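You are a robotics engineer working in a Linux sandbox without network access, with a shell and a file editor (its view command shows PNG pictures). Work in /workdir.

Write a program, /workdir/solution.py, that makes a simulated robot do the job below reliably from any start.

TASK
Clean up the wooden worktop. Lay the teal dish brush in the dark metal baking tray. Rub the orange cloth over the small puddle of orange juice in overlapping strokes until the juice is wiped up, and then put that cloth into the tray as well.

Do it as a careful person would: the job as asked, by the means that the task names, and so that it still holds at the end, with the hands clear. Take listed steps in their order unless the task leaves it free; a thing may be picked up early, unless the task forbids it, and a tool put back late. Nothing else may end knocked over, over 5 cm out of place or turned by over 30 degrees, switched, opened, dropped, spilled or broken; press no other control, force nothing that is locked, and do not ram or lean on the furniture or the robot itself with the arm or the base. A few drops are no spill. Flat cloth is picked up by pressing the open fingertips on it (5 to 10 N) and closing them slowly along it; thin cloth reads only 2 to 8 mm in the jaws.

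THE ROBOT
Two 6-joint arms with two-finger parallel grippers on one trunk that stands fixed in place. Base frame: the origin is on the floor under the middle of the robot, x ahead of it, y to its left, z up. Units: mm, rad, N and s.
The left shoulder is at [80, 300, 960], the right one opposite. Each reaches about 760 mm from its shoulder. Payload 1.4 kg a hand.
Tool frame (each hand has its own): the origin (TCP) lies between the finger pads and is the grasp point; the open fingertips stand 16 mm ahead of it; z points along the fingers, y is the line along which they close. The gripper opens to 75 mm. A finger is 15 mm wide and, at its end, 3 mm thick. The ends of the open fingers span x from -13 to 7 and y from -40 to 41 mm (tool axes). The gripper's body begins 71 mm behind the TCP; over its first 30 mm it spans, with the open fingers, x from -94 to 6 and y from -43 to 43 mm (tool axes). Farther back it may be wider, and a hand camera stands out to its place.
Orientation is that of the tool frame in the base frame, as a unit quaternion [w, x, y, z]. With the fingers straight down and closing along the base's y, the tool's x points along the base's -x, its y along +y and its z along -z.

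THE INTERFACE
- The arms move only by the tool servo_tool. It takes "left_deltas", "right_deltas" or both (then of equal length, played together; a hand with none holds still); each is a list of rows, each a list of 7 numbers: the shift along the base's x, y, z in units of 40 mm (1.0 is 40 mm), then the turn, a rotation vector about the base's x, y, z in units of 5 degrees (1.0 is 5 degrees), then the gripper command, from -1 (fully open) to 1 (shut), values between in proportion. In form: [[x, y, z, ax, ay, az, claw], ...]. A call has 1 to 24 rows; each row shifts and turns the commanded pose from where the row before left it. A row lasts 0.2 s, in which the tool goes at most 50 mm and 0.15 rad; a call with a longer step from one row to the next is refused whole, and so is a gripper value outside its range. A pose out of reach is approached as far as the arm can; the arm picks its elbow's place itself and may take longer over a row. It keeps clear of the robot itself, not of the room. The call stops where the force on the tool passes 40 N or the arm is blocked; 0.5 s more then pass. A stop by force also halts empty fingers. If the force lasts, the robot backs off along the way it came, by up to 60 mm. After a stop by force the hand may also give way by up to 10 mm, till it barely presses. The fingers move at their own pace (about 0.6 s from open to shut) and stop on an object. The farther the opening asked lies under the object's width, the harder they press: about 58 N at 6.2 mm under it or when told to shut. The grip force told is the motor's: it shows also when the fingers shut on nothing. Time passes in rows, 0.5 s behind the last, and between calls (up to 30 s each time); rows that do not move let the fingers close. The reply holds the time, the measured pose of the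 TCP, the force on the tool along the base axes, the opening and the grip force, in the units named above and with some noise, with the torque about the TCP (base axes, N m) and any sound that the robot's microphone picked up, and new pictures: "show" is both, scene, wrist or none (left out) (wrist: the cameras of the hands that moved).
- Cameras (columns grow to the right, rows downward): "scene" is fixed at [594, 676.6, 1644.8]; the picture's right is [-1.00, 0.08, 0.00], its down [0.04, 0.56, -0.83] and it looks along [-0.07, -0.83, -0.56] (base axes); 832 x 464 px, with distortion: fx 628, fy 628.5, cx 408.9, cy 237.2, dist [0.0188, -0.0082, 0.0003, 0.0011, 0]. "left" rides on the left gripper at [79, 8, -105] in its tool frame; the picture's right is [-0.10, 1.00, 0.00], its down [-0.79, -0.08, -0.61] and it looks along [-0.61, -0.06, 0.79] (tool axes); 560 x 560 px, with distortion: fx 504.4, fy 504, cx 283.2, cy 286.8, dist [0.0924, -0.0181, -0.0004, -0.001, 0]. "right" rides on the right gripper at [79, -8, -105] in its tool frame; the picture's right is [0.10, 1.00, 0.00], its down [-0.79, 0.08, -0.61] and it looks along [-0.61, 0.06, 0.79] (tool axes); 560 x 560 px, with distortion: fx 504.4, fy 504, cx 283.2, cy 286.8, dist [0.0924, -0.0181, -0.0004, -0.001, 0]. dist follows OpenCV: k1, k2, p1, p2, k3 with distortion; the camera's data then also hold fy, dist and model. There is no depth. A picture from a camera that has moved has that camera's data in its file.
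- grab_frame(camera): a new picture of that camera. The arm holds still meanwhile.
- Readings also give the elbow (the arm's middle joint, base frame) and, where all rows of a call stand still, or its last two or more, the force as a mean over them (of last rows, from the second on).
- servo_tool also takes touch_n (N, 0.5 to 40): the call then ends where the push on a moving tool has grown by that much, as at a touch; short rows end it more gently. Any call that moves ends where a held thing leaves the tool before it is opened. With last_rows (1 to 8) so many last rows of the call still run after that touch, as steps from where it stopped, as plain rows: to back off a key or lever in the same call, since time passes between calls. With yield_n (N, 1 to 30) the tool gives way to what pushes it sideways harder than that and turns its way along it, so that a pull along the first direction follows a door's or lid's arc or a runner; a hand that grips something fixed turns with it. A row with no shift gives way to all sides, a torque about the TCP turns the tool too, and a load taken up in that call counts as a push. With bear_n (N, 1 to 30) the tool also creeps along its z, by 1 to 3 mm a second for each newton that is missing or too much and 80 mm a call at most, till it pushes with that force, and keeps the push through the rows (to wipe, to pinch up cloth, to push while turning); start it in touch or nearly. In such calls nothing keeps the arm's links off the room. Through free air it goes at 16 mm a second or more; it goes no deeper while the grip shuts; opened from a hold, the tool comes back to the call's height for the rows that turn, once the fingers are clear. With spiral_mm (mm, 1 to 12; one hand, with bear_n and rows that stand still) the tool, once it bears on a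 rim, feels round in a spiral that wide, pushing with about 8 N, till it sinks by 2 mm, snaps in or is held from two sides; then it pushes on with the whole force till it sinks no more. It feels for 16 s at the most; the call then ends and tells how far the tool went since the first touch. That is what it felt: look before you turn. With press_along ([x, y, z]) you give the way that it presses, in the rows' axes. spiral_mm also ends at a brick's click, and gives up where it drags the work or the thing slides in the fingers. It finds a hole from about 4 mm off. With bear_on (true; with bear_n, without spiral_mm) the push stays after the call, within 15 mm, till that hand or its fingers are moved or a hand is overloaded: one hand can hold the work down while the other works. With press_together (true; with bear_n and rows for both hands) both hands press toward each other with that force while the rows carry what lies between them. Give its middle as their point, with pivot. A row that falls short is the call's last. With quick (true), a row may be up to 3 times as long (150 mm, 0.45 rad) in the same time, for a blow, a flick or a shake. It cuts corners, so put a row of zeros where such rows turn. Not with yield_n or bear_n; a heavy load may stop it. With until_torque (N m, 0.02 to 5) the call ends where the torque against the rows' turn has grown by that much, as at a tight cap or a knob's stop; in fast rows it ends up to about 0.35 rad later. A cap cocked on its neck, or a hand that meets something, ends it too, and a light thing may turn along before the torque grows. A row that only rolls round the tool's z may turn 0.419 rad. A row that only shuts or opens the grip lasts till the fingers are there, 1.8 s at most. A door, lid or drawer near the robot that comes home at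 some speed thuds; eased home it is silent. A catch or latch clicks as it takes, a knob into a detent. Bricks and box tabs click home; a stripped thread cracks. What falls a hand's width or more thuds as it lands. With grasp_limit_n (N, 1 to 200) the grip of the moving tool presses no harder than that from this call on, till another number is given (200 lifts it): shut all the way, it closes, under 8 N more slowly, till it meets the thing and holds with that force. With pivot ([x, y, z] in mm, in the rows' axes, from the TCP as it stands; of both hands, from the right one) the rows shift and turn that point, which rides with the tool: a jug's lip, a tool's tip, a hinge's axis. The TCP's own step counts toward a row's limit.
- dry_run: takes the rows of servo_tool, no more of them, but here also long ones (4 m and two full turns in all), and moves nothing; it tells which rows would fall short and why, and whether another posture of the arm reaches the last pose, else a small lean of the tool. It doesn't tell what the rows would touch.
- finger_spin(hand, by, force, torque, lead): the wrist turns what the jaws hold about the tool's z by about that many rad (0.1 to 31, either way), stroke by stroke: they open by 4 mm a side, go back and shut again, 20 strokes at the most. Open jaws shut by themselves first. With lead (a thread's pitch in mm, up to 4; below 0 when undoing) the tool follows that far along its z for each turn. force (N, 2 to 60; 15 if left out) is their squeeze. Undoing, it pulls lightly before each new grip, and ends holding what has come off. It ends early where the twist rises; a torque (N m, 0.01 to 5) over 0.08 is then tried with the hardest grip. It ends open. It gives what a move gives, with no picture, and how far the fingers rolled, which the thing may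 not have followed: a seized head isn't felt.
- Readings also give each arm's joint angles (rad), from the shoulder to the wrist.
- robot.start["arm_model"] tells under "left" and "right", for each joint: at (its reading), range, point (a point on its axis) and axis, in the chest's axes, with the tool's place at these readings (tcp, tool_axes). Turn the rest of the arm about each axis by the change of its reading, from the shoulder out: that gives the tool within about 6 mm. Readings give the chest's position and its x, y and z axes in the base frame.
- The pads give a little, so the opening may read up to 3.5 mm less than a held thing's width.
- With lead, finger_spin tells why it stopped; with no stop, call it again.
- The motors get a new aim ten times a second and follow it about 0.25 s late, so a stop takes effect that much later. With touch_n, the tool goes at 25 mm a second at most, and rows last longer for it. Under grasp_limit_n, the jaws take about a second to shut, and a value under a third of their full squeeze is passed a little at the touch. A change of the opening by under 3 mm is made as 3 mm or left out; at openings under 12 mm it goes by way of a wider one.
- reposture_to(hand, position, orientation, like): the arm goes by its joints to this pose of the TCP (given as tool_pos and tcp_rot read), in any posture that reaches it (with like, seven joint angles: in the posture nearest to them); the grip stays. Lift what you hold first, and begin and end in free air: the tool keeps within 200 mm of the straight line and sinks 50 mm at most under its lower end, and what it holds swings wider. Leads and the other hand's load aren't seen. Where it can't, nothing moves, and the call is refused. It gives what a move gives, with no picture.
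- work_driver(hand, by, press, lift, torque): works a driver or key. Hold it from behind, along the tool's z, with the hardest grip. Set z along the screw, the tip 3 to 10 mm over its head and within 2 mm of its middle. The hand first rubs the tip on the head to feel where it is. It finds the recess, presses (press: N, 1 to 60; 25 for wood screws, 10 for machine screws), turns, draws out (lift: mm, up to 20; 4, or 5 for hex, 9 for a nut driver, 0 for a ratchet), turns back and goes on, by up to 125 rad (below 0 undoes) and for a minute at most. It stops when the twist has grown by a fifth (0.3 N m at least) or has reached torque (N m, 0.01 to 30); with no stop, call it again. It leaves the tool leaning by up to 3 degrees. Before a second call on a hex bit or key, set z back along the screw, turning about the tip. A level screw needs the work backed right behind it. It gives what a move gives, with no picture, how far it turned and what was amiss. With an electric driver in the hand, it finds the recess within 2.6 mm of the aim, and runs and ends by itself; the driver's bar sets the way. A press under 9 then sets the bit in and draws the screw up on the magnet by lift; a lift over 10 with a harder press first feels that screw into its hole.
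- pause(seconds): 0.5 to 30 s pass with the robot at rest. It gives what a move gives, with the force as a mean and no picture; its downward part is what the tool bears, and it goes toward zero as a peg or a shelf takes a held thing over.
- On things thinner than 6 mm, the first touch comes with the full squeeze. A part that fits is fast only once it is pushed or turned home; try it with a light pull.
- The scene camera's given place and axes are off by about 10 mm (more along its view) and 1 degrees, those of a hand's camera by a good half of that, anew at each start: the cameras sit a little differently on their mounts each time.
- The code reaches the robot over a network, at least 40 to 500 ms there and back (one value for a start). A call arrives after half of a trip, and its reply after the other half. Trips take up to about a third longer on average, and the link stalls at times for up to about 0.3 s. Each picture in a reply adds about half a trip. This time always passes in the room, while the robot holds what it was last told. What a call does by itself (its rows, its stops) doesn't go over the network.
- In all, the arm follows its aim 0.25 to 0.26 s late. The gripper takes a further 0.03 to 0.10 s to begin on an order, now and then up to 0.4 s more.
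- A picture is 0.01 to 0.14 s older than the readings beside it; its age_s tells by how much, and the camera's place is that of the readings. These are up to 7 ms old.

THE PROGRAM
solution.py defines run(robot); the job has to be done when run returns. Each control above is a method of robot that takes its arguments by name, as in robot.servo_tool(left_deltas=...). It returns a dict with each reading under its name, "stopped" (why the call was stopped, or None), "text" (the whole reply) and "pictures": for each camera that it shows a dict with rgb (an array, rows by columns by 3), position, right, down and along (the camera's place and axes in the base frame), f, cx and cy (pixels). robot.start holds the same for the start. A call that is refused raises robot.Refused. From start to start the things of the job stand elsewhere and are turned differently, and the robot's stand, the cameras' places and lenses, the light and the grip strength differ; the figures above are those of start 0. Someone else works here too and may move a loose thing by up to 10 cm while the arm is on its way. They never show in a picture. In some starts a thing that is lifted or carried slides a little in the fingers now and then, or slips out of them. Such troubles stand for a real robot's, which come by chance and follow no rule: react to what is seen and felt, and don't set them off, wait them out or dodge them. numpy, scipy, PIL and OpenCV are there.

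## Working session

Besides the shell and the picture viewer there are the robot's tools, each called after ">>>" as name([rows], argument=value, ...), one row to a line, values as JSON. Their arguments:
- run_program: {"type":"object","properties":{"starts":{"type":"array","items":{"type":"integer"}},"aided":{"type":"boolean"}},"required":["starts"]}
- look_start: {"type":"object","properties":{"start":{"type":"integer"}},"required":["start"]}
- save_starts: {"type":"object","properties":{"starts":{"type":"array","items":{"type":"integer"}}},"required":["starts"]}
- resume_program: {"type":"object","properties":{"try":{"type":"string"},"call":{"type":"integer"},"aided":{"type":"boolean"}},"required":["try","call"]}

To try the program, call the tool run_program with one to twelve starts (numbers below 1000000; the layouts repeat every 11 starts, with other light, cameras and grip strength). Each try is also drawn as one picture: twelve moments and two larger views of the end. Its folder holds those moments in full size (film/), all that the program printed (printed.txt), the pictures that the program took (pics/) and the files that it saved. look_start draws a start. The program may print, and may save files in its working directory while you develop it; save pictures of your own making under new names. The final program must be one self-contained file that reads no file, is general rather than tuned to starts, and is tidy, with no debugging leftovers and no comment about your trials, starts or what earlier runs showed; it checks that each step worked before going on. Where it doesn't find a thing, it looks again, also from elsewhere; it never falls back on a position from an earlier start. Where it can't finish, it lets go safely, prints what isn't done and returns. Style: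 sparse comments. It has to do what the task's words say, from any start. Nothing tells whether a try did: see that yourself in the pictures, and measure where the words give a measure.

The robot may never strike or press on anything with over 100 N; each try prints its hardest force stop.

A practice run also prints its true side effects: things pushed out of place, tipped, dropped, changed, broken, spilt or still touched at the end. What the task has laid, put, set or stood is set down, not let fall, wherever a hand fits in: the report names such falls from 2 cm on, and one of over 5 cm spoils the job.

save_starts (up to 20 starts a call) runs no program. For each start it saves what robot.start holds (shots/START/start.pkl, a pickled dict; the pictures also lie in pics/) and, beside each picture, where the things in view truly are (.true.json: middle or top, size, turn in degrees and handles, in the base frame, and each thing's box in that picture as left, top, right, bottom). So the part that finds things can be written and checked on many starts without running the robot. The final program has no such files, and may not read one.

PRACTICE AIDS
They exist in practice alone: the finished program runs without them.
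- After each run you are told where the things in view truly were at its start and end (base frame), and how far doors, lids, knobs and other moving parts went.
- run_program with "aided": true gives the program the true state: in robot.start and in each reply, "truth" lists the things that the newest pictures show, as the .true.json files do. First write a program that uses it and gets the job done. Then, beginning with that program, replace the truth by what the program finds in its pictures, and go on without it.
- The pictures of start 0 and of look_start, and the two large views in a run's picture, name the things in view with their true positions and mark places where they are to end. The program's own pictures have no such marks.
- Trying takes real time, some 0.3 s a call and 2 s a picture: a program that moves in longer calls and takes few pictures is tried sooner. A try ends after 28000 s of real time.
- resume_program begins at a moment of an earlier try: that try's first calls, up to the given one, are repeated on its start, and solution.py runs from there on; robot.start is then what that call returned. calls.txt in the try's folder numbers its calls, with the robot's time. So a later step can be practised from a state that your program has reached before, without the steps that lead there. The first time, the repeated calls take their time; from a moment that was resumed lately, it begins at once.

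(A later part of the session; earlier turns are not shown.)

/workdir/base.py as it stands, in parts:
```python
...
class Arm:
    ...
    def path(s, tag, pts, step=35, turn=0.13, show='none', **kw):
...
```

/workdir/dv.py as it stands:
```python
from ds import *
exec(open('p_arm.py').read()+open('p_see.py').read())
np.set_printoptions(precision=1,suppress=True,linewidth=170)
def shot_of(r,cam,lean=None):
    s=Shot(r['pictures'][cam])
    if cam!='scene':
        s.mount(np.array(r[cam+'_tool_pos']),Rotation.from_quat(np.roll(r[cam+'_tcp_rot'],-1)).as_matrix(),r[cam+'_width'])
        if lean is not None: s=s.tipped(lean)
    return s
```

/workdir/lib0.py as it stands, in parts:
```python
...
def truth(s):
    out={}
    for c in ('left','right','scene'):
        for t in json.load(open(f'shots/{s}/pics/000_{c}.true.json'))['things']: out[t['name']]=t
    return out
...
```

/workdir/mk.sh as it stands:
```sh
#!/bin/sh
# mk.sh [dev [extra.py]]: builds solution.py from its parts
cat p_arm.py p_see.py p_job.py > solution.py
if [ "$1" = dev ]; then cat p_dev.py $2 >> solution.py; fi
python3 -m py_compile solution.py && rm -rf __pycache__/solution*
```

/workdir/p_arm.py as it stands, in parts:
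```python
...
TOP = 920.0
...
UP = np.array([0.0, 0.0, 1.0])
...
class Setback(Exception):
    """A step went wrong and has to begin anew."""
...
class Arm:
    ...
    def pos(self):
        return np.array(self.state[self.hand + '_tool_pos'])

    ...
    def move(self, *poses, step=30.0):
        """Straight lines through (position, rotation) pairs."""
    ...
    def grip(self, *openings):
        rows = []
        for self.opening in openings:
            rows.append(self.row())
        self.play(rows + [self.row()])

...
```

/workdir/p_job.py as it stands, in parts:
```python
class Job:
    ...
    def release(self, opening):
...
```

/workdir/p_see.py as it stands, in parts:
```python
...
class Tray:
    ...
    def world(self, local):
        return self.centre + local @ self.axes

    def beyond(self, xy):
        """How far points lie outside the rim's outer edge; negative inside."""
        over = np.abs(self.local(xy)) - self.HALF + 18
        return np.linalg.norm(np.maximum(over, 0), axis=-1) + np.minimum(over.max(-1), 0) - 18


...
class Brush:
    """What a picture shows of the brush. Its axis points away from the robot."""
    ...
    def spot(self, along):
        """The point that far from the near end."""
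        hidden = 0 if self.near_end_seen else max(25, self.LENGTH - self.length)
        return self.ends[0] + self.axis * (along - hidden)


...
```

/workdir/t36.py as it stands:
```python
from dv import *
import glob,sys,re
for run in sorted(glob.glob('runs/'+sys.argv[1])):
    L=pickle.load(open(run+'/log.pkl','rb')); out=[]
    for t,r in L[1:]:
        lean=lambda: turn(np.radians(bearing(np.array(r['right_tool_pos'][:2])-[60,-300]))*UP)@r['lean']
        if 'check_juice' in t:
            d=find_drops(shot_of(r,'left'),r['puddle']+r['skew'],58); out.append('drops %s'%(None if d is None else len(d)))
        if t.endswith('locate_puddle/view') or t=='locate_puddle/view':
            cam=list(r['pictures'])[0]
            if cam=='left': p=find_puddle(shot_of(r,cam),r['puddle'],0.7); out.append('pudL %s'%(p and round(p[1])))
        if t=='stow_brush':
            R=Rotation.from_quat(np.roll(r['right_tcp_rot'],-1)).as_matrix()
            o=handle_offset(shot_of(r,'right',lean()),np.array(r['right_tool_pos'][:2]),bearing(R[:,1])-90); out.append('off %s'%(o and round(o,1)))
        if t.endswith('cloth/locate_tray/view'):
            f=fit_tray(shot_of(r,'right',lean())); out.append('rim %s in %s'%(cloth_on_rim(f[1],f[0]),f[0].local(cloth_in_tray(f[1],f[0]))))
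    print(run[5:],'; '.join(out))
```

```bash
cd /workdir && cat p_job.py; cat p_dev.py
```

```text
class Job:
    """The right arm does the work; the left one only lends its camera."""

    def __init__(self, robot):
        self.robot = robot
        self.arm, self.helper = Arm(robot, 'right'), Arm(robot, 'left')
        self.tray = self.wood = self.puddle = self.last_seen = None
        self.radius = self.obstacles = self.skew = self.wet = None
        self.rubs, self.rub_height = 0, TOP + 35
        self.undone = {'brush': 'the brush is not in the tray', 'juice': 'the juice is not wiped up',
                       'cloth': 'the cloth is not in the tray'}

    def work(self):
        for arm in (self.arm, self.helper):
            arm.move(arm.rest)
        self.persist(self.locate_tray, 3)
        self.persist(self.stow_brush, 7)
        self.persist(self.locate_puddle, 2)
        self.persist(self.wipe_and_stow_cloth, 8)

    def persist(self, step, tries):
        for _ in range(tries):
            try:
                return step()
            except Setback as setback:
                print(f'{step.__name__}: {setback}')
                self.let_go()
        raise GiveUp(f'{step.__name__} failed {tries} times')

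    def let_go(self):
        """Sets down what the hand holds, where it is, and draws the hands back."""
        arm = self.arm
        with contextlib.suppress(Setback):
            if np.linalg.norm(self.helper.pos - self.helper.rest[0]) > 40:
                self.helper.swing_to(*self.helper.rest)
        with contextlib.suppress(Setback):
            if arm.holding:
                if arm.pos[2] > TOP + 80:
                    self.lay_down(arm.pos[:2] - [50, 0], 0)
                else:
                    arm.touch_down(arm.pos[:2], arm.aim_rot)
        with contextlib.suppress(Setback):
            self.release(30 if arm.holding else arm.opening)
            arm.swing_to(*arm.rest)
            arm.sync()

    def release(self, opening):
        arm = self.arm
        if arm.holding:
            arm.grip((arm.width + opening) / 2, opening)
        if arm.pos[2] < TOP + 90:
            clear = arm.pos + 25 * UP
            arm.move((clear, arm.aim_rot), (clear - 65 * arm.aim_rot[:, 2], arm.aim_rot), step=15)
        arm.grip(75)

    def search(self, finder):
        """Rough places of a thing: by the scene camera, then by the hand's camera along the worktop."""
        spots = [self.arm.base + 560 * unit(heading) for heading in (0, 25, -25, 45)]
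        for spot in [None] + spots:
            shots = [] if spot is None else [self.arm.view(at(spot, TOP), 380)]
            shots.append(Shot(self.robot.grab_frame(camera='scene')['pictures']['scene']))
            for shot in shots:
                found = finder(shot)
                if found is not None:
                    yield found

    def locate_tray(self):
        """Measures the tray from its near end; gives that picture."""
        for guess in itertools.chain([self.tray] if self.tray else [], self.search(match_tray)):
            for _ in range(3):
                fit = fit_tray(self.arm.view(at(guess.world([-135, 0]), TOP + 10), 290, guess.yaw + 90))
                if fit is None:
                    break
                tray, shot = fit
                if np.linalg.norm(tray.centre - guess.centre) < 25:
                    self.tray = tray
                    self.arm.learn_lean(shot)
                    if self.wood is None:
                        colours = Colours(shot.rgb)
                        self.wood = np.median(colours.hue[colours.warm & (colours.light > 4.2)])
                    return shot
                guess = tray
        raise Setback('the tray was not found')

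    def plan_grasp(self, brush):
        """Where along the handle to grip, how wide to open and how far to tilt, clear of the tray's rim."""
        arm, tray, heading = self.arm, self.tray, bearing(brush.axis)
        plans = []
        for along in (80, 95, 110, 125, 140, 60) if brush.head_far else (85, 100, 115, 130, 145):
            spot, goal = brush.spot(along), tray.world([along - Brush.LENGTH / 2 - 3, -52])
            tilt = arm.least_tilt((at(spot, TOP + 40), heading), (at(goal, TOP + 40), tray.yaw))
            for opening in (56, 46, 38, 30):
                reach = np.linspace(-1, 1, 9) * (opening / 2 + 5)
                swept = [spot + a * brush.axis + b * unit(heading + 90) for a in (-25, -5, 12) for b in reach]
                room = np.abs(tray.beyond(np.array(swept)) + 6).min() - 6
                worth = 3 * min(room, 9) + opening / 2 - abs(along - 80) / 5 - (tilt or 80)
                plans.append((worth, along, goal, opening, tilt or 44))
        return max(plans, key=lambda plan: plan[0])[1:]

    def approach_brush(self):
        """Brings the open hand to a place from which it sees the brush where it expects it."""
        arm = self.arm
        for brush in self.search(find_brush):
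            for _ in range(5):
                along, goal, opening, tilt = self.plan_grasp(brush)
                rot = arm.level(brush.spot(along), bearing(brush.axis), tilt)
                arm.swing_to(at(brush.spot(45), TOP + 20) - 90 * rot[:, 2], rot)
                seen = find_brush(arm.look())
                if seen is None:
                    break
                expected = np.linalg.norm(seen.spot(80) - brush.spot(80)) < 20 and seen.axis @ brush.axis > 0.98
                if expected and seen.near_end_seen:
                    seen.head_far = brush.head_far
                    return seen
                brush = seen
        raise Setback('the brush was not found')

    def stow_brush(self):
        arm = self.arm
        brush = self.approach_brush()
        along, goal, arm.opening, tilt = self.plan_grasp(brush)
        spot, heading = brush.spot(along), bearing(brush.axis)
        rot = arm.level(spot, heading, tilt)
        arm.move((at(spot, TOP + 20) - 70 * rot[:, 2], rot))
        arm.settle(at(spot, TOP + 55), rot)
        miss = handle_offset(arm.look(), spot, heading)
        if miss is None or abs(miss) > 14:
            raise Setback('the brush has moved')
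        spot = spot + miss * unit(heading + 90)
        touch = arm.touch_down(spot, rot)
        height = touch[2]
        arm.move((touch + 3 * UP, rot))
        arm.grip(25, 0)
        if not 8 < arm.width < 24:
            raise Setback('the handle was missed')
        arm.settle(at(spot, height + 42), rot, step=12)
        rot = arm.level(goal, self.tray.yaw, tilt)
        arm.settle(at(goal, height + 42), rot)
        if not arm.holding:
            raise Setback('the brush slipped out')
        touch = arm.touch_down(goal, rot)
        arm.move((touch, rot))
        self.release(38)
        laid = find_brush(self.locate_tray())
        if laid is None or max(self.tray.beyond(laid.spot(end)) for end in (0, Brush.LENGTH)) > -12:
            raise Setback('the brush is not within the rim')
        del self.undone['brush']

    def locate_puddle(self):
        """Goes over the bare wood within reach, beginning between the cloth and the tray."""
        arm, tray = self.arm, self.tray
        self.last_seen = next(self.search(match_cloth), None)
        first = tray.centre if self.last_seen is None else (self.last_seen + tray.centre) / 2
        headings = arm.heading(first) + np.array([0, 14, -14, 28, -28, -42, -56])
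        for radius, heading in itertools.product((510, 620), headings):
            spot = arm.base + radius * unit(heading)
            puddle = find_puddle(arm.view(at(spot, TOP), 260), spot, 0.8)
            shot = puddle and arm.view(at(puddle[0], TOP), 230)
            puddle = shot and find_puddle(shot, puddle[0])
            if puddle:
                break
        else:
            raise Setback('the puddle was not found')
        self.puddle, self.radius = puddle
        plan = Plan(shot, Tray.RIM, self.puddle, 130, 2)
        self.obstacles = plan.xy[grown(shrunk(plan.dark, 2), 2) & (plan.xy[..., 0] > FRONT)]
        self.hang()
        puddle = find_puddle(self.helper.view(at(self.puddle, TOP), 290), self.puddle, 0.7)
        self.helper.swing_to(*self.helper.rest)
        self.skew = puddle[0] - self.puddle if puddle and np.linalg.norm(puddle[0] - self.puddle) < 60 else np.zeros(2)
        self.wet = np.array([self.puddle + self.radius * unit(a) for a in range(0, 360, 30)])

    def hang(self):
        """Holds the hand high over the tray, out of the other hand's way."""
        place = at(self.tray.world([-20, 0]), TOP + 255)
        pose = place, tool_rot(self.arm.heading(place), 70)
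        if self.arm.holding:
            self.arm.move(pose, step=25)
        else:
            self.arm.swing_to(*pose)

    def approach_cloth(self):
        arm = self.arm

        def reachable(shot, near):
            for spot in find_pinch(shot, near, self.wood, self.tray):
                tilt = arm.least_tilt((at(spot, TOP + 30), arm.heading(spot)))
                if tilt:
                    return spot, arm.level(spot, arm.heading(spot), tilt)
            return None

        for near in itertools.chain([] if self.last_seen is None else [self.last_seen], self.search(match_cloth)):
            near = near - 70 * unit(arm.heading(near))
            for _ in range(4):
                found = reachable(arm.view(at(near - 15 * unit(arm.heading(near)), TOP), 290), near)
                if found is None:
                    break
                near, rot = found
                arm.swing_to(at(near - 25 * unit(arm.heading(near)), TOP + 25) - 80 * rot[:, 2], rot)
                found = reachable(arm.look(), near)
                if found and np.linalg.norm(found[0] - near) < 35:
                    return found
                near = found[0] if found else near
        raise Setback('the cloth was not found within reach')

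    def pinch_cloth(self):
        arm = self.arm
        spot, rot = self.approach_cloth()
        self.last_seen = spot + 50 * unit(arm.heading(spot))
        arm.move((at(spot, TOP + 25) - 60 * rot[:, 2], rot))
        arm.settle(at(spot, TOP + 55), rot)
        touch = arm.touch_down(spot, rot)
        self.rub_height = min(self.rub_height, touch[2])
        arm.move(arm.pushing(touch, rot, -8 * UP), step=8)
        arm.grip(60, 45, 30, 15, 0)
        arm.move((at(spot, arm.pos[2] + 28), rot), step=12)
        if not arm.holding:
            raise Setback('the cloth was missed')

    def carry(self, *poses, step):
        """Moves with the cloth, keeping track of where it would land."""
        try:
            self.arm.move(*poses, step=step)
        finally:
            self.last_seen = self.arm.pos[:2]
        if not self.arm.holding:
            raise Setback('the cloth slipped out')

    def lift_cloth(self):
        arm = self.arm
        spot, heading = arm.pos, arm.heading(arm.pos)
        self.carry((at(spot, max(spot[2], TOP + 50)), tool_rot(heading, 40)), (at(spot, TOP + 255), tool_rot(heading, 62)),
                   step=22)

    def clear_of_tray(self, spot, away):
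        """Shifts a stroke's point until the fingers pass the tray's rim."""
        while len(self.obstacles) and np.linalg.norm(self.obstacles - spot, axis=1).min() < 12:
            spot = spot + away
        return spot

    def rub(self):
        """Rubs to and fro in overlapping lanes, from the open side of the wet place toward the tray."""
        arm, tray = self.arm, self.tray
        along, away = tray.axes[0], tray.axes[1] * np.sign(tray.local(self.puddle)[1])
        wet = (self.wet - self.puddle) @ np.array([along, away]).T
        reach = np.linspace(min(wet[:, 0].min(), -self.radius) - 10, max(wet[:, 0].max(), self.radius) + 12, 8)
        outer, inner = max(wet[:, 1].max(), 0) + 12, min(wet[:, 1].min(), 0) + 10
        lanes = [[self.clear_of_tray(self.puddle + a * along + b * away, away) for a in reach]
                 for b in np.linspace(outer, inner, int((outer - inner) / 13) + 2)]
        start, heading = lanes[0][-1], arm.heading(self.puddle)
        rot = tool_rot(heading, arm.least_tilt(*[(at(lane[-1], TOP + 55), heading) for lane in lanes]) or 44)
        self.carry((at(start + 70 * away - 10 * along, TOP + 255), tool_rot(heading, 62)),
                   (at(start + 45 * away - 10 * along, TOP + 140), tool_rot(heading, 45)), (at(start, TOP + 55), rot), step=20)
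        for lane in lanes:
            toward = [arm.pushing(at(spot, self.rub_height), rot, at(-2 * along, -3)) for spot in lane[::-1]]
            back = [arm.pushing(at(spot, self.rub_height), rot, at(2 * along, -3)) for spot in lane]
            self.carry(*toward, *back, step=16)
        self.rubs += 1

    def check_juice(self):
        """Looks with the left hand while the right one holds the cloth aside."""
        near = self.puddle + self.skew
        drops = find_drops(self.helper.view(at(self.puddle, TOP), 290), near, self.radius + 25)
        self.helper.swing_to(*self.helper.rest)
        if drops is not None and len(drops):
            self.wet = drops - self.skew
        elif drops is not None:
            del self.undone['juice']

    def lay_down(self, end, heading):
        """Lowers the hanging cloth while drawing it toward the robot, so that it lies down lengthwise."""
        arm, ahead = self.arm, unit(heading)
        tilt = arm.least_tilt((at(end, TOP + 55), arm.heading(end))) or 44
        path = [(at(end + lead * ahead, TOP + z), t) for lead, z, t in ((95, 240, 75), (90, 170, 65), (50, 110, 50), (0, 55, tilt))]
        self.carry(*[(pos, tool_rot(arm.heading(pos), t)) for pos, t in path], step=15)
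        rot = arm.aim_rot
        arm.move((arm.touch_down(end, rot) + 3 * UP, rot))

    def wipe_and_stow_cloth(self):
        self.pinch_cloth()
        self.lift_cloth()
        while 'juice' in self.undone and self.rubs < 4:
            self.rub()
            self.lift_cloth()
            self.hang()
            self.check_juice()
        self.lay_down(self.tray.world([-55, 3]), self.tray.yaw)
        self.release(40)
        shot = self.locate_tray()
        self.last_seen = cloth_in_tray(shot, self.tray)
        if self.last_seen is None or cloth_on_rim(shot, self.tray) > 80:
            raise Setback('the cloth is not within the rim')
        del self.undone['cloth']


def run(robot):
    job = Job(robot)
    try:
        job.work()
    except (GiveUp, Setback, robot.Refused) as trouble:
        print('Stopping:', trouble)
        job.let_go()
    with contextlib.suppress(Setback):
        job.arm.swing_to(*job.arm.rest)
    print('Not done: ' + '; '.join(job.undone.values()) if job.undone else 'Done.')


import pickle, sys, traceback
_run = run
class Spy:
    def __init__(s, robot):
        s.robot, s.start, s.Refused, s.log, s.n, s.f = robot, robot.start, robot.Refused, [('start', robot.start)], 0, open('notes.txt', 'w')
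        s.last = robot.start; s.job = None
    def who(s):
        fr, names = sys._getframe(2), []
        while fr:
            me = fr.f_locals.get('self')
            if isinstance(me, Job): s.job = me
            if isinstance(me, (Job, Arm)) and fr.f_code.co_name not in ('play', 'follow', 'work', 'persist', 'swing', 'look', 'move'): names.append(fr.f_code.co_name)
            fr = fr.f_back
        return '/'.join(names[::-1][-3:])
    def servo_tool(s, **k):
        s.n += 1; w = s.who(); r = s.last = s.robot.servo_tool(**k); h = 'left' if 'left_deltas' in k else 'right'
        a = s.job.arm if h == 'right' else s.job.helper; p = np.array(r[h + '_tool_pos'])
        R = Rotation.from_quat(np.roll(r[h + '_tcp_rot'], -1)).as_matrix()
        print(s.n, r['clock'], h[0], w, p, 'lag', np.round(p - a.aim), 'tilt %.0f' % np.degrees(np.arccos(-R[2, 2])), 'F', np.round(r[h + '_contact_force']), 'w', r[h + '_width'], r[h + '_grip_force'], (r['stopped'] or '')[:90], 'REACH' if 'out of reach' in r['text'] else '', file=s.f, flush=True)
        if w.split('/')[-1:] and any(w.endswith(x) for x in EXTRA) and h == 'right':
            for c in EXTRA_CAMS: s.grab_frame(camera=c, tag='x_' + w)
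        return r
    def grab_frame(s, camera, tag=None):
        s.n += 1; w = tag or s.who(); g = s.robot.grab_frame(camera=camera)
        j = s.job
        s.log.append((w, dict(s.last, pictures=g['pictures'], truth=g.get('truth'), n=s.n, lean=j.arm.lean, tray=j.tray and (j.tray.centre, j.tray.yaw), wood=j.wood, puddle=j.puddle, skew=getattr(j, 'skew', None))))
        print(s.n, s.last['clock'], 'PIC', camera, w, 'tray', j.tray and (j.tray.centre.round(), round(j.tray.yaw, 1)), 'lean', np.degrees(j.arm.lean[:2]).round(1), 'pud', j.puddle, getattr(j, 'skew', None), file=s.f, flush=True)
        return g
EXTRA, EXTRA_CAMS = (), ('right',)
def run(robot):
    spy = Spy(robot)
    try: _run(spy)
    finally: pickle.dump(spy.log, open('log.pkl', 'wb'))
```

```bash
cd /workdir && ls runs | tail -14; cat n.sh; cat v3.py; cat tb.py; cat st.py
```

```text
013_start8
013_start9
014_start22
014_start24
014_start25
014_start26
014_start27
014_start28
014_start29
014_start30
014_start31
014_start32
014_start33
014_start34
#!/bin/sh
# n.sh run from to
sed 's/wipe_and_stow_cloth/W/; s/stow_brush/B/; s/approach_/ap_/; s/ tray (array.*//; s/\. / /g; s/\.\]/]/g; s/  */ /g' runs/$1/notes.txt | awk -v a=$2 -v b=$3 '$1>=a && $1<=b' | cut -c1-170
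import sys,glob
from lib0 import *
# usage: v3.py 'runglob' suffix:cam,... cols scale [crop]; matches tags that contain the text
ims=[]
for run in sorted(sum([glob.glob('runs/'+g) for g in sys.argv[1].split(',')],[])):
    L=pickle.load(open(run+'/log.pkl','rb'))
    for t,r in L:
        for tc in sys.argv[2].split(','):
            tag,cam=tc.split(':')
            if (tag in t or tag==str(r.get('n'))) and cam in r['pictures']:
                im=r['pictures'][cam]['rgb']; sc=float(sys.argv[4])
                if len(sys.argv)>5:
                    l,tp,rr,b=map(int,sys.argv[5].split(',')); im=im[tp:b,l:rr]
                im=cv2.resize(np.ascontiguousarray(im),None,fx=sc,fy=sc,interpolation=cv2.INTER_AREA if sc<1 else cv2.INTER_CUBIC)
                cv2.putText(im,run.split('start')[1]+':%s '%r.get('n')+t[-22:],(4,14),0,0.45,(255,255,0),1,cv2.LINE_AA); ims.append(im); break
sheet(ims,int(sys.argv[3]),'pics/a.png')
from dv import *
import glob,sys
np.set_printoptions(precision=0)
# brush estimates in pictures taken before it was first touched, and in the tray views
for run in sorted(sum([glob.glob('runs/'+g) for g in sys.argv[1].split(',')],[])):
    n=int(run.split('start')[1]); T=truth(n%11); b=T['dish brush']; ax=unit(b['yaw']); far=ax[0]>0; ax*=np.sign(ax[0])
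    L=pickle.load(open(run+'/log.pkl','rb')); out=[]; touched=False
    for t,r in L[1:]:
        if t=='stow_brush': touched=True
        lean=turn(np.radians(bearing(np.array(r['right_tool_pos'][:2])-[60,-300]))*UP)@r['lean']; cam=list(r['pictures'])[0]
        if 'approach_brush' in t and not touched:
            B=find_brush(shot_of(r,cam,lean))
            if B is None: out.append(cam[0]+' NONE'); continue
            d=B.spot(120)-b['centre'][:2]; out.append('%s %d,%d a%d L%d%s%s'%(cam[0],d@ax,d@[-ax[1],ax[0]],bearing(B.axis)-bearing(ax),B.length,'' if B.near_end_seen else ' cut','' if B.head_far==far else ' HEAD'))
        if t.endswith('brush/locate_tray/view'):
            f=fit_tray(shot_of(r,'right',lean)); B=f and find_brush(f[1])
            out.append('| %s L%d%s%s'%(f[0].local(B.spot(120)),B.length,'' if B.near_end_seen else ' cut','' if B.head_far==far else ' HEAD') if B else '| NONE')
    print(run[5:].replace('start',''),'far' if far else 'near','; '.join(out).replace('.',''))
from dv import *
import glob,sys,re,json
np.set_printoptions(precision=0)
def vec(l,k=0): return np.array(re.findall(r'\[(.*?)\]',l)[k].split(),float)
for run in sorted(sum([glob.glob('runs/'+g) for g in sys.argv[1].split(',')],[])):
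    n=int(run.split('start')[1]); T=truth(n%11); N=open(run+'/notes.txt').read().splitlines()
    L=pickle.load(open(run+'/log.pkl','rb')); out=[]
    b=T['dish brush']; ax=unit(b['yaw']); ax*=np.sign(ax[0]); tc=np.array(T['baking tray']['centre'][:2])
    for l in N:
        if ' stow_brush/grip' in l: d=vec(l)-b['centre']; out.append('G %d,%d z%d'%(d[:2]@ax+120,d[:2]@[-ax[1],ax[0]],d[2]+930))
        if 'stow_brush/release/grip' in l and ' w 3' in l: d=vec(l); out.append('R z%d'%d[2])
        if 'pinch_cloth/grip' in l: d=vec(l); out.append('P %s z%d w%s'%(d[:2]-T['orange face cloth']['centre'][:2],d[2],l.split(' w ')[1].split()[0]))
        if 'cloth/release/grip' in l and re.search(' w (39|40)',l): d=vec(l); out.append('L z%d'%d[2])
    for t,r in L[1:]:
        lean=lambda: turn(np.radians(bearing(np.array(r['right_tool_pos'][:2])-[60,-300]))*UP)@r['lean']
        if t.endswith('brush/locate_tray/view'):
            f=fit_tray(shot_of(r,'right',lean())); br=f and find_brush(f[1])
            if br: out.append('tray%s br %s len%d ends %s'%(f[0].centre-tc,f[0].local(br.spot(120)),br.length,f[0].beyond(np.array([br.spot(0),br.spot(240)]))))
    print(run[5:],'; '.join(out),'rubs',sum('PIC left' in l and 'check_juice' in l for l in N))
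```

```bash
cd /workdir && cat runs/014_start25/printed.txt; grep -n PIC runs/014_start25/notes.txt | cut -c1-150; python3 t36.py '014_start25'
```

```text
wipe_and_stow_cloth: the cloth is not within the rim
Done.
3:3 3.9 PIC scene locate_tray/search tray None lean [0. 0.] pud None None
5:5 7.3 PIC right locate_tray/view tray None lean [0. 0.] pud None None
6:6 7.3 PIC scene stow_brush/approach_brush/search tray (array([ 644., -156.]), np.float64(0.4)) lean [2.  2.3] pud None None
8:8 11.0 PIC right stow_brush/approach_brush tray (array([ 644., -156.]), np.float64(0.4)) lean [2.  2.3] pud None None
11:11 14.1 PIC right stow_brush tray (array([ 644., -156.]), np.float64(0.4)) lean [2.  2.3] pud None None
35:35 43.4 PIC right stow_brush/locate_tray/view tray (array([ 644., -156.]), np.float64(0.4)) lean [2.  2.3] pud None None
36:36 43.4 PIC scene locate_puddle/search tray (array([ 643., -156.]), np.float64(0.4)) lean [2.1 2.4] pud None None
38:38 46.2 PIC right locate_puddle/view tray (array([ 643., -156.]), np.float64(0.4)) lean [2.1 2.4] pud None None
40:40 47.8 PIC right locate_puddle/view tray (array([ 643., -156.]), np.float64(0.4)) lean [2.1 2.4] pud None None
43:43 54.0 PIC left locate_puddle/view tray (array([ 643., -156.]), np.float64(0.4)) lean [2.1 2.4] pud [495.20033725 -17.20106752] None
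46:46 60.1 PIC right pinch_cloth/approach_cloth/view tray (array([ 643., -156.]), np.float64(0.4)) lean [2.1 2.4] pud [495.20033725 -17.20106752] [ -3
48:48 62.2 PIC right wipe_and_stow_cloth/pinch_cloth/approach_cloth tray (array([ 643., -156.]), np.float64(0.4)) lean [2.1 2.4] pud [495.20033725 -17
71:71 123.7 PIC left wipe_and_stow_cloth/check_juice/view tray (array([ 643., -156.]), np.float64(0.4)) lean [2.1 2.4] pud [495.20033725 -17.20106752]
82:82 163.4 PIC left wipe_and_stow_cloth/check_juice/view tray (array([ 643., -156.]), np.float64(0.4)) lean [2.1 2.4] pud [495.20033725 -17.20106752]
95:95 190.2 PIC right wipe_and_stow_cloth/locate_tray/view tray (array([ 643., -156.]), np.float64(0.4)) lean [2.1 2.4] pud [495.20033725 -17.20106752
99:99 198.8 PIC right pinch_cloth/approach_cloth/view tray (array([ 643., -165.]), np.float64(2.5)) lean [-0.9  3.8] pud [495.20033725 -17.20106752] [
101:101 200.8 PIC right wipe_and_stow_cloth/pinch_cloth/approach_cloth tray (array([ 643., -165.]), np.float64(2.5)) lean [-0.9  3.8] pud [495.2003372
124:124 242.0 PIC right wipe_and_stow_cloth/locate_tray/view tray (array([ 643., -165.]), np.float64(2.5)) lean [-0.9  3.8] pud [495.20033725 -17.2010
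014_start25 off -1.2; pudL 32; drops 74; drops 0; rim 176.0 in [30.5 16.2]; rim 6.0 in [0.  6.2]
```

```bash
cd /workdir && python3 v3.py '014_start25' 95:right,99:right,124:right 3 1.0
```

```text
(no output)
```

View /workdir/pics/a.png

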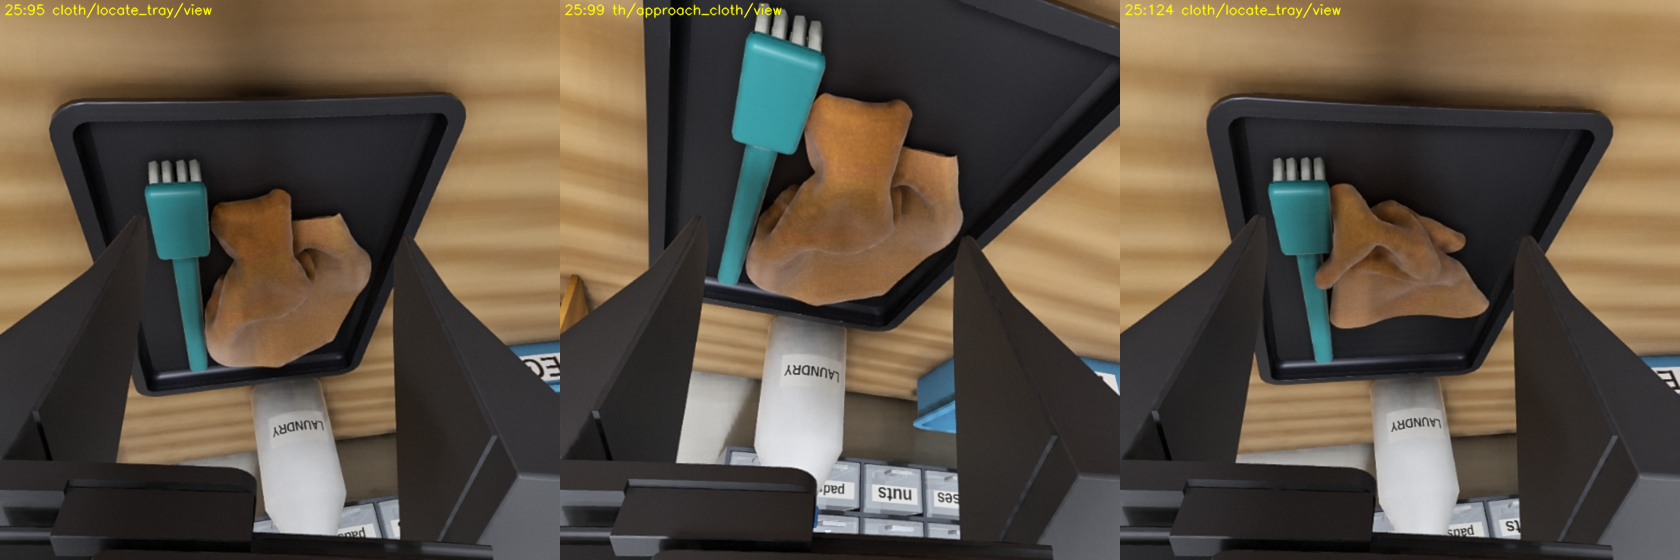

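```bash
cd /workdir && python3 st.py '013_*,014_*' | cut -c1-200; python3 tb.py '013_*,014_*' | cut -c1-200
```

```text
013_start10 G 87,-7 z939; R z944; P [-47. -56.] z940 w6.6; L z952; tray[-0. -4.] br [ 10. -58.] len252 ends [-48. -28.] rubs 1
013_start2 G 88,0 z934; R z938; G 161,107 z936; R z936; P [-47. -53.] z932 w6.4; L z947; tray[16.  1.] br [ 20. -57.] len262 ends [-51. -18.]; tray[17.  2.] br [ 13. -54.] len262 ends [-51. -25.] rubs
013_start20 G 52,2 z942; G 83,46 z943; R z945; P [-60. -54.] z941 w5.9; L z957; tray[-0. -1.] br [  3. -51.] len269 ends [-41. -35.] rubs 1
013_start21 G 87,0 z938; R z943; P [-53. -45.] z940 w5.8; L z947; tray[5. 7.] br [ 12. -45.] len256 ends [-50. -26.] rubs 2
013_start4 G 74,1 z937; R z940; P [-58. -56.] z937 w5.4; L z945; tray[-3.  5.] br [  5. -47.] len266 ends [-43. -33.] rubs 1
013_start5 G 96,-10 z947; G 133,10 z949; R z958; P [-44. -38.] z952 w5.9; L z960; tray[-1.  5.] br [-23. -49.] len278 ends [-15. -58.] rubs 1
013_start8 G 82,7 z934; R z938; P [-51. -48.] z934 w4.2; L z943; tray[13. -7.] br [  5. -66.] len272 ends [-43. -33.] rubs 1
013_start9 G 79,3 z941; R z949; P [-50. -45.] z940 w7.0; L z950; tray[ 5. -3.] br [  2. -56.] len270 ends [-40. -36.] rubs 1
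014_start22 G 65,-6 z942; G 57,-7 z944; R z947; P [-69. -60.] z941 w4.5; L z952; tray[-5. -5.] br [  3. -58.] len269 ends [-41. -35.] rubs 1
014_start24 G 66,9 z949; R z954; P [-71. -52.] z933 w5.6; L z939; tray[ 5. 12.] br [ 23. -47.] len262 ends [-61. -15.] rubs 1
014_start25 G 89,-1 z944; R z951; P [-52. -39.] z947 w7.3; L z960; P [  53. -256.] z951 w4.5; L z959; tray[8. 6.] br [  7. -51.] len250 ends [-45. -31.] rubs 2
014_start26 G 76,0 z938; R z941; P [-62. -57.] z937 w6.0; L z949; tray[8. 7.] br [ 12. -47.] len264 ends [-50. -26.] rubs 1
014_start27 G 96,-9 z949; R z952; P [-47. -41.] z952 w6.6; L z958; tray[4. 4.] br [ -5. -53.] len254 ends [-33. -43.] rubs 2
014_start28 G 94,0 z948; R z949; P [-55. -38.] z950 w5.6; L z959; tray[6. 7.] br [  1. -46.] len251 ends [-39. -37.] rubs 1
014_start29 G 84,-4 z947; R z952; P [-54. -39.] z955 w5.5; L z961; tray[ 0. -6.] br [ -5. -62.] len253 ends [-33. -43.] rubs 2
014_start30 G 61,3 z933; R z935; P [-61. -61.] z934 w6.7; L z941; tray[ 8. -9.] br [ 19. -65.] len270 ends [-42. -19.] rubs 1
014_start31 G 63,-1 z941; R z946; P [-64. -61.] z940 w5.9; L z950; tray[-4. -7.] br [  5. -59.] len267 ends [-43. -33.] rubs 1
014_start32 G 74,7 z938; G 25,-13 z937; G 81,-69 z943; R z953; P [-70. -51.] z940 w5.8; L z948; tray[-5. 10.] br [-100.  -45.] len251 ends [ 62. -63.] rubs 1
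014_start33 G 71,-2 z943; R z959; G 190,123 z949; R z958; G 161,132 z948; R z965; G 155,133 z944; R z943; G 261,124 z957; G 197,129 z944; R z944; P [-51. -52.] z940 w4.3; L z950; tray[ 6. -2.] br [ 10
014_start34 G 69,-5 z937; R z942; P [-59. -56.] z940 w4.2; L z950; tray[ 3. -2.] br [  7. -59.] len266 ends [-45. -31.] rubs 1
013_10 near s 27,49 a0 L225; r -11,-9 a0 L232 cut; r 1,-6 a0 L246; | [ 10 -58] L252
013_2 near s 10,-3 a1 L237; r 3,0 a0 L231; | [ 20 -57] L262; | [ 13 -54] L262
013_20 far s -19,0 a0 L239; r -10,0 a-2 L262; | [  3 -51] L269
013_21 near s 18,-10 a1 L232; r -12,1 a0 L141 cut; r 2,1 a0 L236; | [ 12 -45] L256
013_4 far s 55,-12 a-2 L182; r 4,3 a0 L201 cut; r -32,3 a0 L258 cut; r -7,4 a0 L263; r -6,5 a0 L259; | [  5 -47] L266
013_5 near s 9,-9 a7 L229 HEAD; r 29,-9 a2 L179 cut; r 8,-8 a2 L279; | [-23 -49] L278
013_8 far s -10,-10 a0 L236; r -1,3 a-3 L265; | [  5 -66] L272
013_9 far s -10,-6 a-1 L236; r -2,0 a-2 L295; | [  2 -56] L270
014_22 far s 1,0 a0 L242; r -35,-7 a0 L274 cut; r -10,-7 a0 L278; r -10,-5 a0 L272; | [  3 -58] L269
014_24 near s 20,-2 a0 L240; r -7,7 a0 L220; r -10,10 a0 L217; | [ 23 -47] L262
014_25 near s 6,4 a0 L237; r 9,-2 a0 L244; | [  7 -51] L250
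014_26 far s -10,3 a-2 L239; r 0,2 a0 L245; | [ 12 -47] L264
014_27 near s -22,0 a0 L231; r 19,-10 a2 L276; r 14,-6 a2 L275; | [ -5 -53] L254
014_28 near s 150,14 a-2 L83; r -10,2 a-1 L237 cut; s 5,12 a0 L231; r 14,2 a0 L257; r 13,2 a0 L255; | [  1 -46] L251
014_29 near s 12,-2 a0 L235; r 5,-11 a-2 L261; | [ -5 -62] L253
014_30 far s 8,-9 a0 L244; r -33,0 a-3 L239 cut; r -14,-2 a-3 L241; | [ 19 -65] L270
014_31 far s -10,-24 a0 L234; r -11,-4 a-1 L269; r -12,-2 a-1 L268; | [  5 -59] L267
014_32 near s 7,-19 a0 L237; r -5,8 a0 L238; r -4,9 a0 L236; | [-100  -45] L251 cut
014_33 far s -18,18 a0 L232; r -1,-4 a-1 L268; r -3,-4 a0 L264; | [ 10 -60] L267; | [-20 -54] L261; | [-24 -53] L246; | [-19 -52] L272; | [-59 -52] L247
014_34 far s 2,7 a0 L242; r -24,-5 a0 L254 cut; r -3,-6 a0 L262; r -3,-5 a0 L258; | [  7 -59] L266
```

```bash
cd /workdir && python3 v3.py '014_start33' brush/locate_tray/view:right 3 0.9; ./n.sh 014_start33 8 40
```

```text
8 9.8 PIC scene B/ap_brush/search
9 13.2 r B/ap_brush/swing_to [ 448.2 -442.8 1008.3] lag [-1 1 -3] tilt 37 F [ 6 -3 3] w 74.9 0.1 
10 13.2 PIC right B/ap_brush
11 14.4 r B/ap_brush/swing_to [ 461.2 -461.3 1011 ] lag [-3 2 0] tilt 38 F [-4 3 -3] w 74.9 0.0 
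12 14.4 PIC right B/ap_brush
13 15.8 r B [ 505.3 -460.2 995.4] lag [-5 0 0] tilt 38 F [-6 2 -2] w 56.1 0.1 
14 17.1 r B/settle [ 547.6 -455.9 976.5] lag [-5 0 2] tilt 38 F [-7 3 -2] w 56.1 0.1 
15 17.9 r B/settle [ 552.1 -457.4 976.3] lag [-4 -1 2] tilt 38 F [-6 1 -3] w 56.1 0.1 
16 17.9 PIC right B
17 19.4 r B/touch_down [ 544.3 -454 966.2] lag [-1 -2 3] tilt 36 F [-8 3 -3] w 56.1 0.0 
18 20.4 r B/touch_down [ 544 -453.8 959.4] lag [-1 -1 6] tilt 36 F [ 2 -2 1] w 56.1 0.0 
19 21.1 r B/touch_down [ 543.9 -453.5 953 ] lag [-1 -1 6] tilt 36 F [ 1 -0 2] w 56.1 0.1 
20 21.9 r B/touch_down [ 544.5 -453.3 946.8] lag [-0 -1 6] tilt 36 F [ 1 -0 2] w 56.1 0.0 
21 22.7 r B/touch_down [ 544 -452.9 940.7] lag [-0 -1 7] tilt 36 F [ 2 -2 3] w 56.1 0.1 
22 23.4 r B/touch_down [ 544.1 -453.1 939.9] lag [-0 -1 12] tilt 36 F [ 5 -3 8] w 55.8 0.0 
23 24.5 r B/touch_down [ 543.7 -453.5 939.3] lag [ 6 -3 21] tilt 36 F [-4 1 5] w 55.8 0.1 
24 25.3 r B [ 546.7 -453.6 941.6] lag [-6 1 -1] tilt 37 F [-4 1 -1] w 56.1 0.0 
25 26.9 r B/grip [ 550 -454.6 943.3] lag [-3 -0 1] tilt 38 F [-4 1 1] w 15.2 58.0 
26 28.2 r B/settle [ 548.6 -454.2 978.5] lag [-4 -0 -3] tilt 37 F [-5 2 -3] w 15.2 58.5 
27 29.0 r B/settle [ 551.1 -454.8 982 ] lag [-4 -1 -1] tilt 38 F [-7 2 -3] w 15.2 57.8 
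28 31.9 r B/settle [ 644.2 -319.8 980.4] lag [-3 -1 -1] tilt 40 F [ 8 -0 4] w 15.2 58.3 
29 33.1 r B/touch_down [ 637.3 -320.3 966.2] lag [-2 -2 1] tilt 37 F [-12 0 -4] w 15.2 58.0 
30 34.1 r B/touch_down [ 643.5 -319.5 963 ] lag [ 4 -1 12] tilt 37 F [-12 1 -3] w 15.2 58.1 
31 34.9 r B/touch_down [ 646.8 -319.9 961.6] lag [ 8 -2 14] tilt 38 F [ 4 -1 4] w 15.2 57.9 
32 36.1 r B/touch_down [ 649.3 -320 958.7] lag [17 -2 23] tilt 38 F [-13 0 -3] w 15.2 58.1 
33 37.0 r B [ 651.1 -319.9 959.9] lag [ 4 -2 1] tilt 39 F [13 -1 4] w 15.2 58.1 
34 39.4 r B/release/grip [ 651 -321 959.5] lag [ 4 -3 1] tilt 39 F [ 0 1 -0] w 38.0 0.0 
35 41.4 r B/release [ 613 -321 1027] lag [ 2 1 -9] tilt 39 F [ 4 -0 1] w 38.0 0.0 
36 42.6 r B/release/grip [ 613 -321.1 1027.4] lag [ 2 1 -8] tilt 39 F [ 4 -0 1] w 74.9 0.1 
37 44.0 r B/locate_tray/view [ 481 -273.8 1078.1] lag [ 3 -2 -1] tilt 23 F [5 0 4] w 74.9 0.0 
38 44.0 PIC right B/locate_tray/view
39 45.7 r let_go/release/grip [ 481 -273.7 1078.1] lag [ 3 -2 -1] tilt 23 F [5 0 3] w 74.9 0.1 
40 49.8 r let_go/swing_to [ 218.9 -606.2 1037.7] lag [-0 -3 -2] tilt 19 F [ 2 -4 3] w 74.9 0.1 
```

View /workdir/pics/a.png

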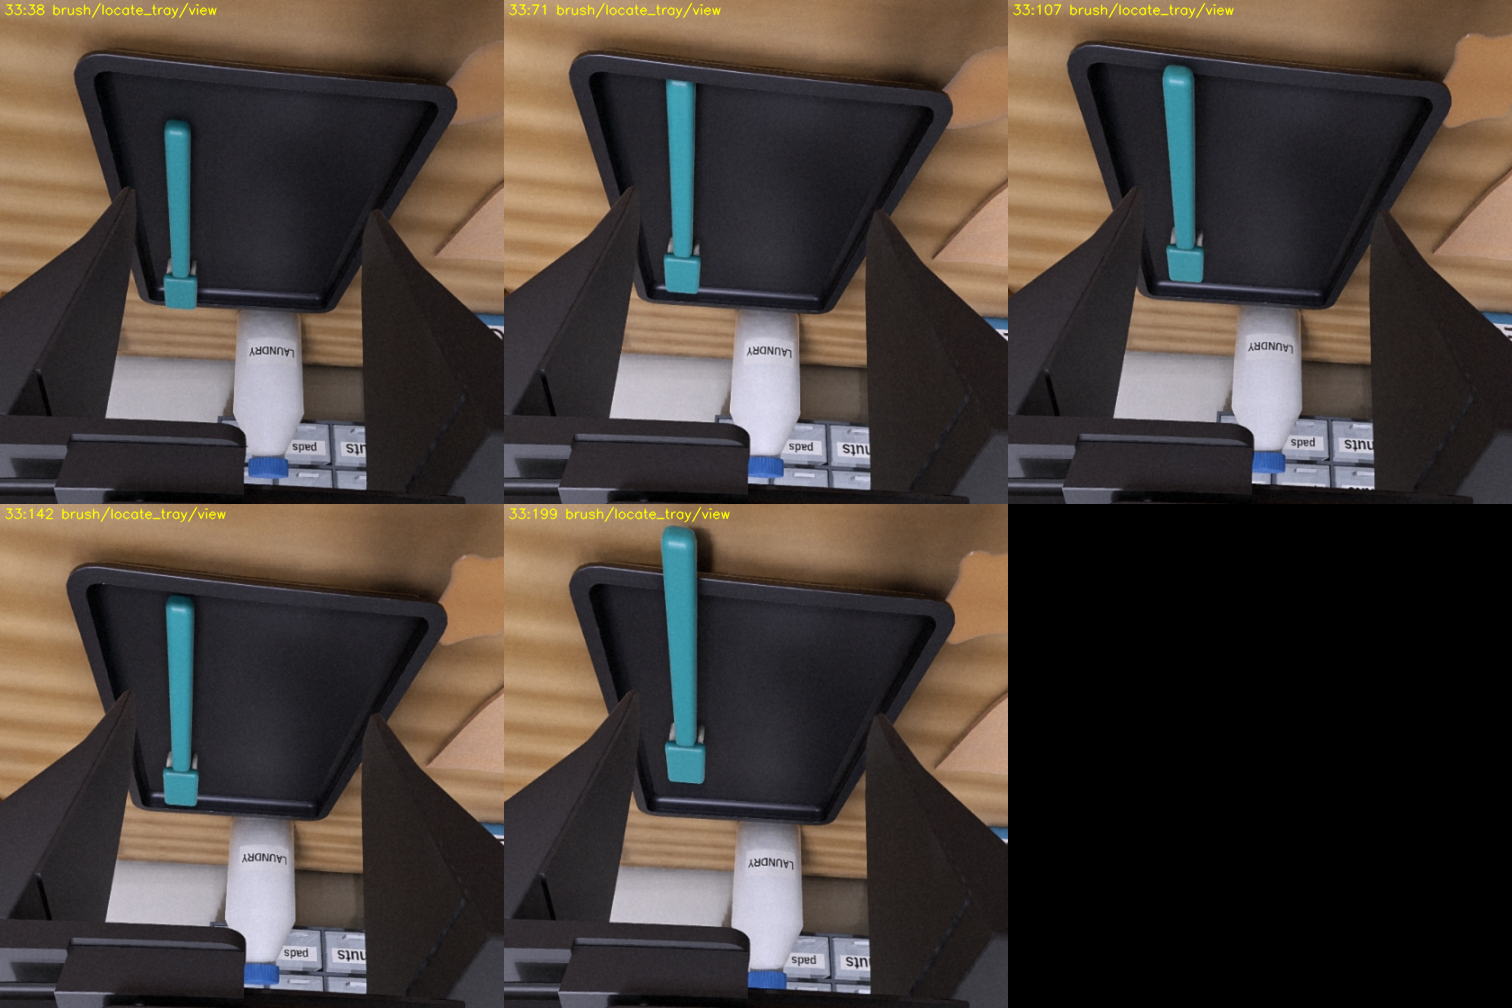

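```bash
cd /workdir && cp p_job.py p_job_014.py && python3 - <<'E'
s=open('p_job.py').read()
def rep(a,b):
    global s
    assert s.count(a)==1,a
    s=s.replace(a,b)
rep("self.release(30 if arm.holding else arm.opening)","self.release()")
rep('''    def release(self, opening):
        arm = self.arm
        if arm.holding:
            arm.grip((arm.width + opening) / 2, opening)
        if arm.pos[2] < TOP + 90:
            clear = arm.pos + 25 * UP
            arm.move((clear, arm.aim_rot), (clear - 65 * arm.aim_rot[:, 2], arm.aim_rot), step=15)
''','''    def release(self):
        """Opens just enough, rises clear of the thing, and only then draws back."""
        arm = self.arm
        if arm.holding:
            arm.grip(arm.width + 12, max(40, arm.width + 24))
        if arm.pos[2] < TOP + 90:
            clear = arm.pos + 42 * UP
            arm.move((clear, arm.aim_rot), (clear - 50 * arm.aim_rot[:, 2], arm.aim_rot), step=15)
''')
rep('''    def plan_grasp(self, brush):''','''    def berth(self, along):
        """Where in the tray the point of the brush goes that lies so far from its near end."""
        return self.tray.world([along - Brush.LENGTH / 2 - 5, -52])

    def plan_grasp(self, brush):''')
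rep("else (85, 100, 115, 130, 145):","else (95, 110, 125, 140, 155):")
rep("spot, goal = brush.spot(along), tray.world([along - Brush.LENGTH / 2 - 3, -52])","spot, goal = brush.spot(along), self.berth(along)")
rep("plans.append((worth, along, goal, opening, tilt or 44))","plans.append((worth, along, opening, tilt or 44))")
rep("return max(plans, key=lambda plan: plan[0])[1:]","return max(plans)[1:]")
rep("along, goal, opening, tilt = self.plan_grasp(brush)","along, _, tilt = self.plan_grasp(brush)")
rep("along, goal, arm.opening, tilt = self.plan_grasp(brush)","along, arm.opening, tilt = self.plan_grasp(brush)")
rep('''        if not 8 < arm.width < 24:
            raise Setback('the handle was missed')
''','''        if not 8 < arm.width < 36:
            raise Setback('the handle was missed')
        goal = self.berth(along + (arm.pos[:2] - spot) @ brush.axis)
''')
rep("        self.release(38)\n","        self.release()\n")
rep("        self.release(40)\n","        self.release()\n")
rep('''        if laid is None or max(self.tray.beyond(laid.spot(end)) for end in (0, Brush.LENGTH)) > -12:
            raise''','''        if laid is None or laid.length < 0.85 * Brush.LENGTH:
            raise Setback('the brush does not show in the tray')
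        if max(self.tray.beyond(laid.spot(end)) for end in (0, Brush.LENGTH)) > -12:
            raise''')
open('p_job.py','w').write(s)
E
./mk.sh dev; python3 - <<'E'
import sys; sys.path.insert(0,'/workdir')
from dv import *
for n in range(11):
    T=truth(n); print(n,{k:(np.round(v['centre']).tolist(),round(v['yaw'])) for k,v in T.items() if k in('dish brush','baking tray')})
E
```

```text
0 {'dish brush': ([598.0, -449.0, 930.0], 4), 'baking tray': ([685.0, -262.0, 930.0], -180)}
1 {'dish brush': ([613.0, -376.0, 930.0], -14), 'baking tray': ([635.0, -212.0, 930.0], -180)}
2 {'dish brush': ([614.0, -416.0, 930.0], 170), 'baking tray': ([685.0, -262.0, 930.0], -180)}
3 {'dish brush': ([546.0, -343.0, 930.0], 159), 'baking tray': ([635.0, -162.0, 930.0], -180)}
4 {'dish brush': ([590.0, -400.0, 930.0], 25), 'baking tray': ([635.0, -212.0, 930.0], -180)}
5 {'dish brush': ([548.0, -376.0, 930.0], -170), 'baking tray': ([635.0, -212.0, 930.0], -180)}
6 {'dish brush': ([593.0, -343.0, 930.0], 164), 'baking tray': ([635.0, -162.0, 930.0], -180)}
7 {'dish brush': ([560.0, -368.0, 930.0], -180), 'baking tray': ([635.0, -162.0, 930.0], -180)}
8 {'dish brush': ([589.0, -465.0, 930.0], 3), 'baking tray': ([685.0, -262.0, 930.0], -180)}
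9 {'dish brush': ([565.0, -399.0, 929.0], 2), 'baking tray': ([685.0, -212.0, 930.0], -180)}
10 {'dish brush': ([560.0, -333.0, 930.0], -162), 'baking tray': ([635.0, -162.0, 930.0], -180)}
```

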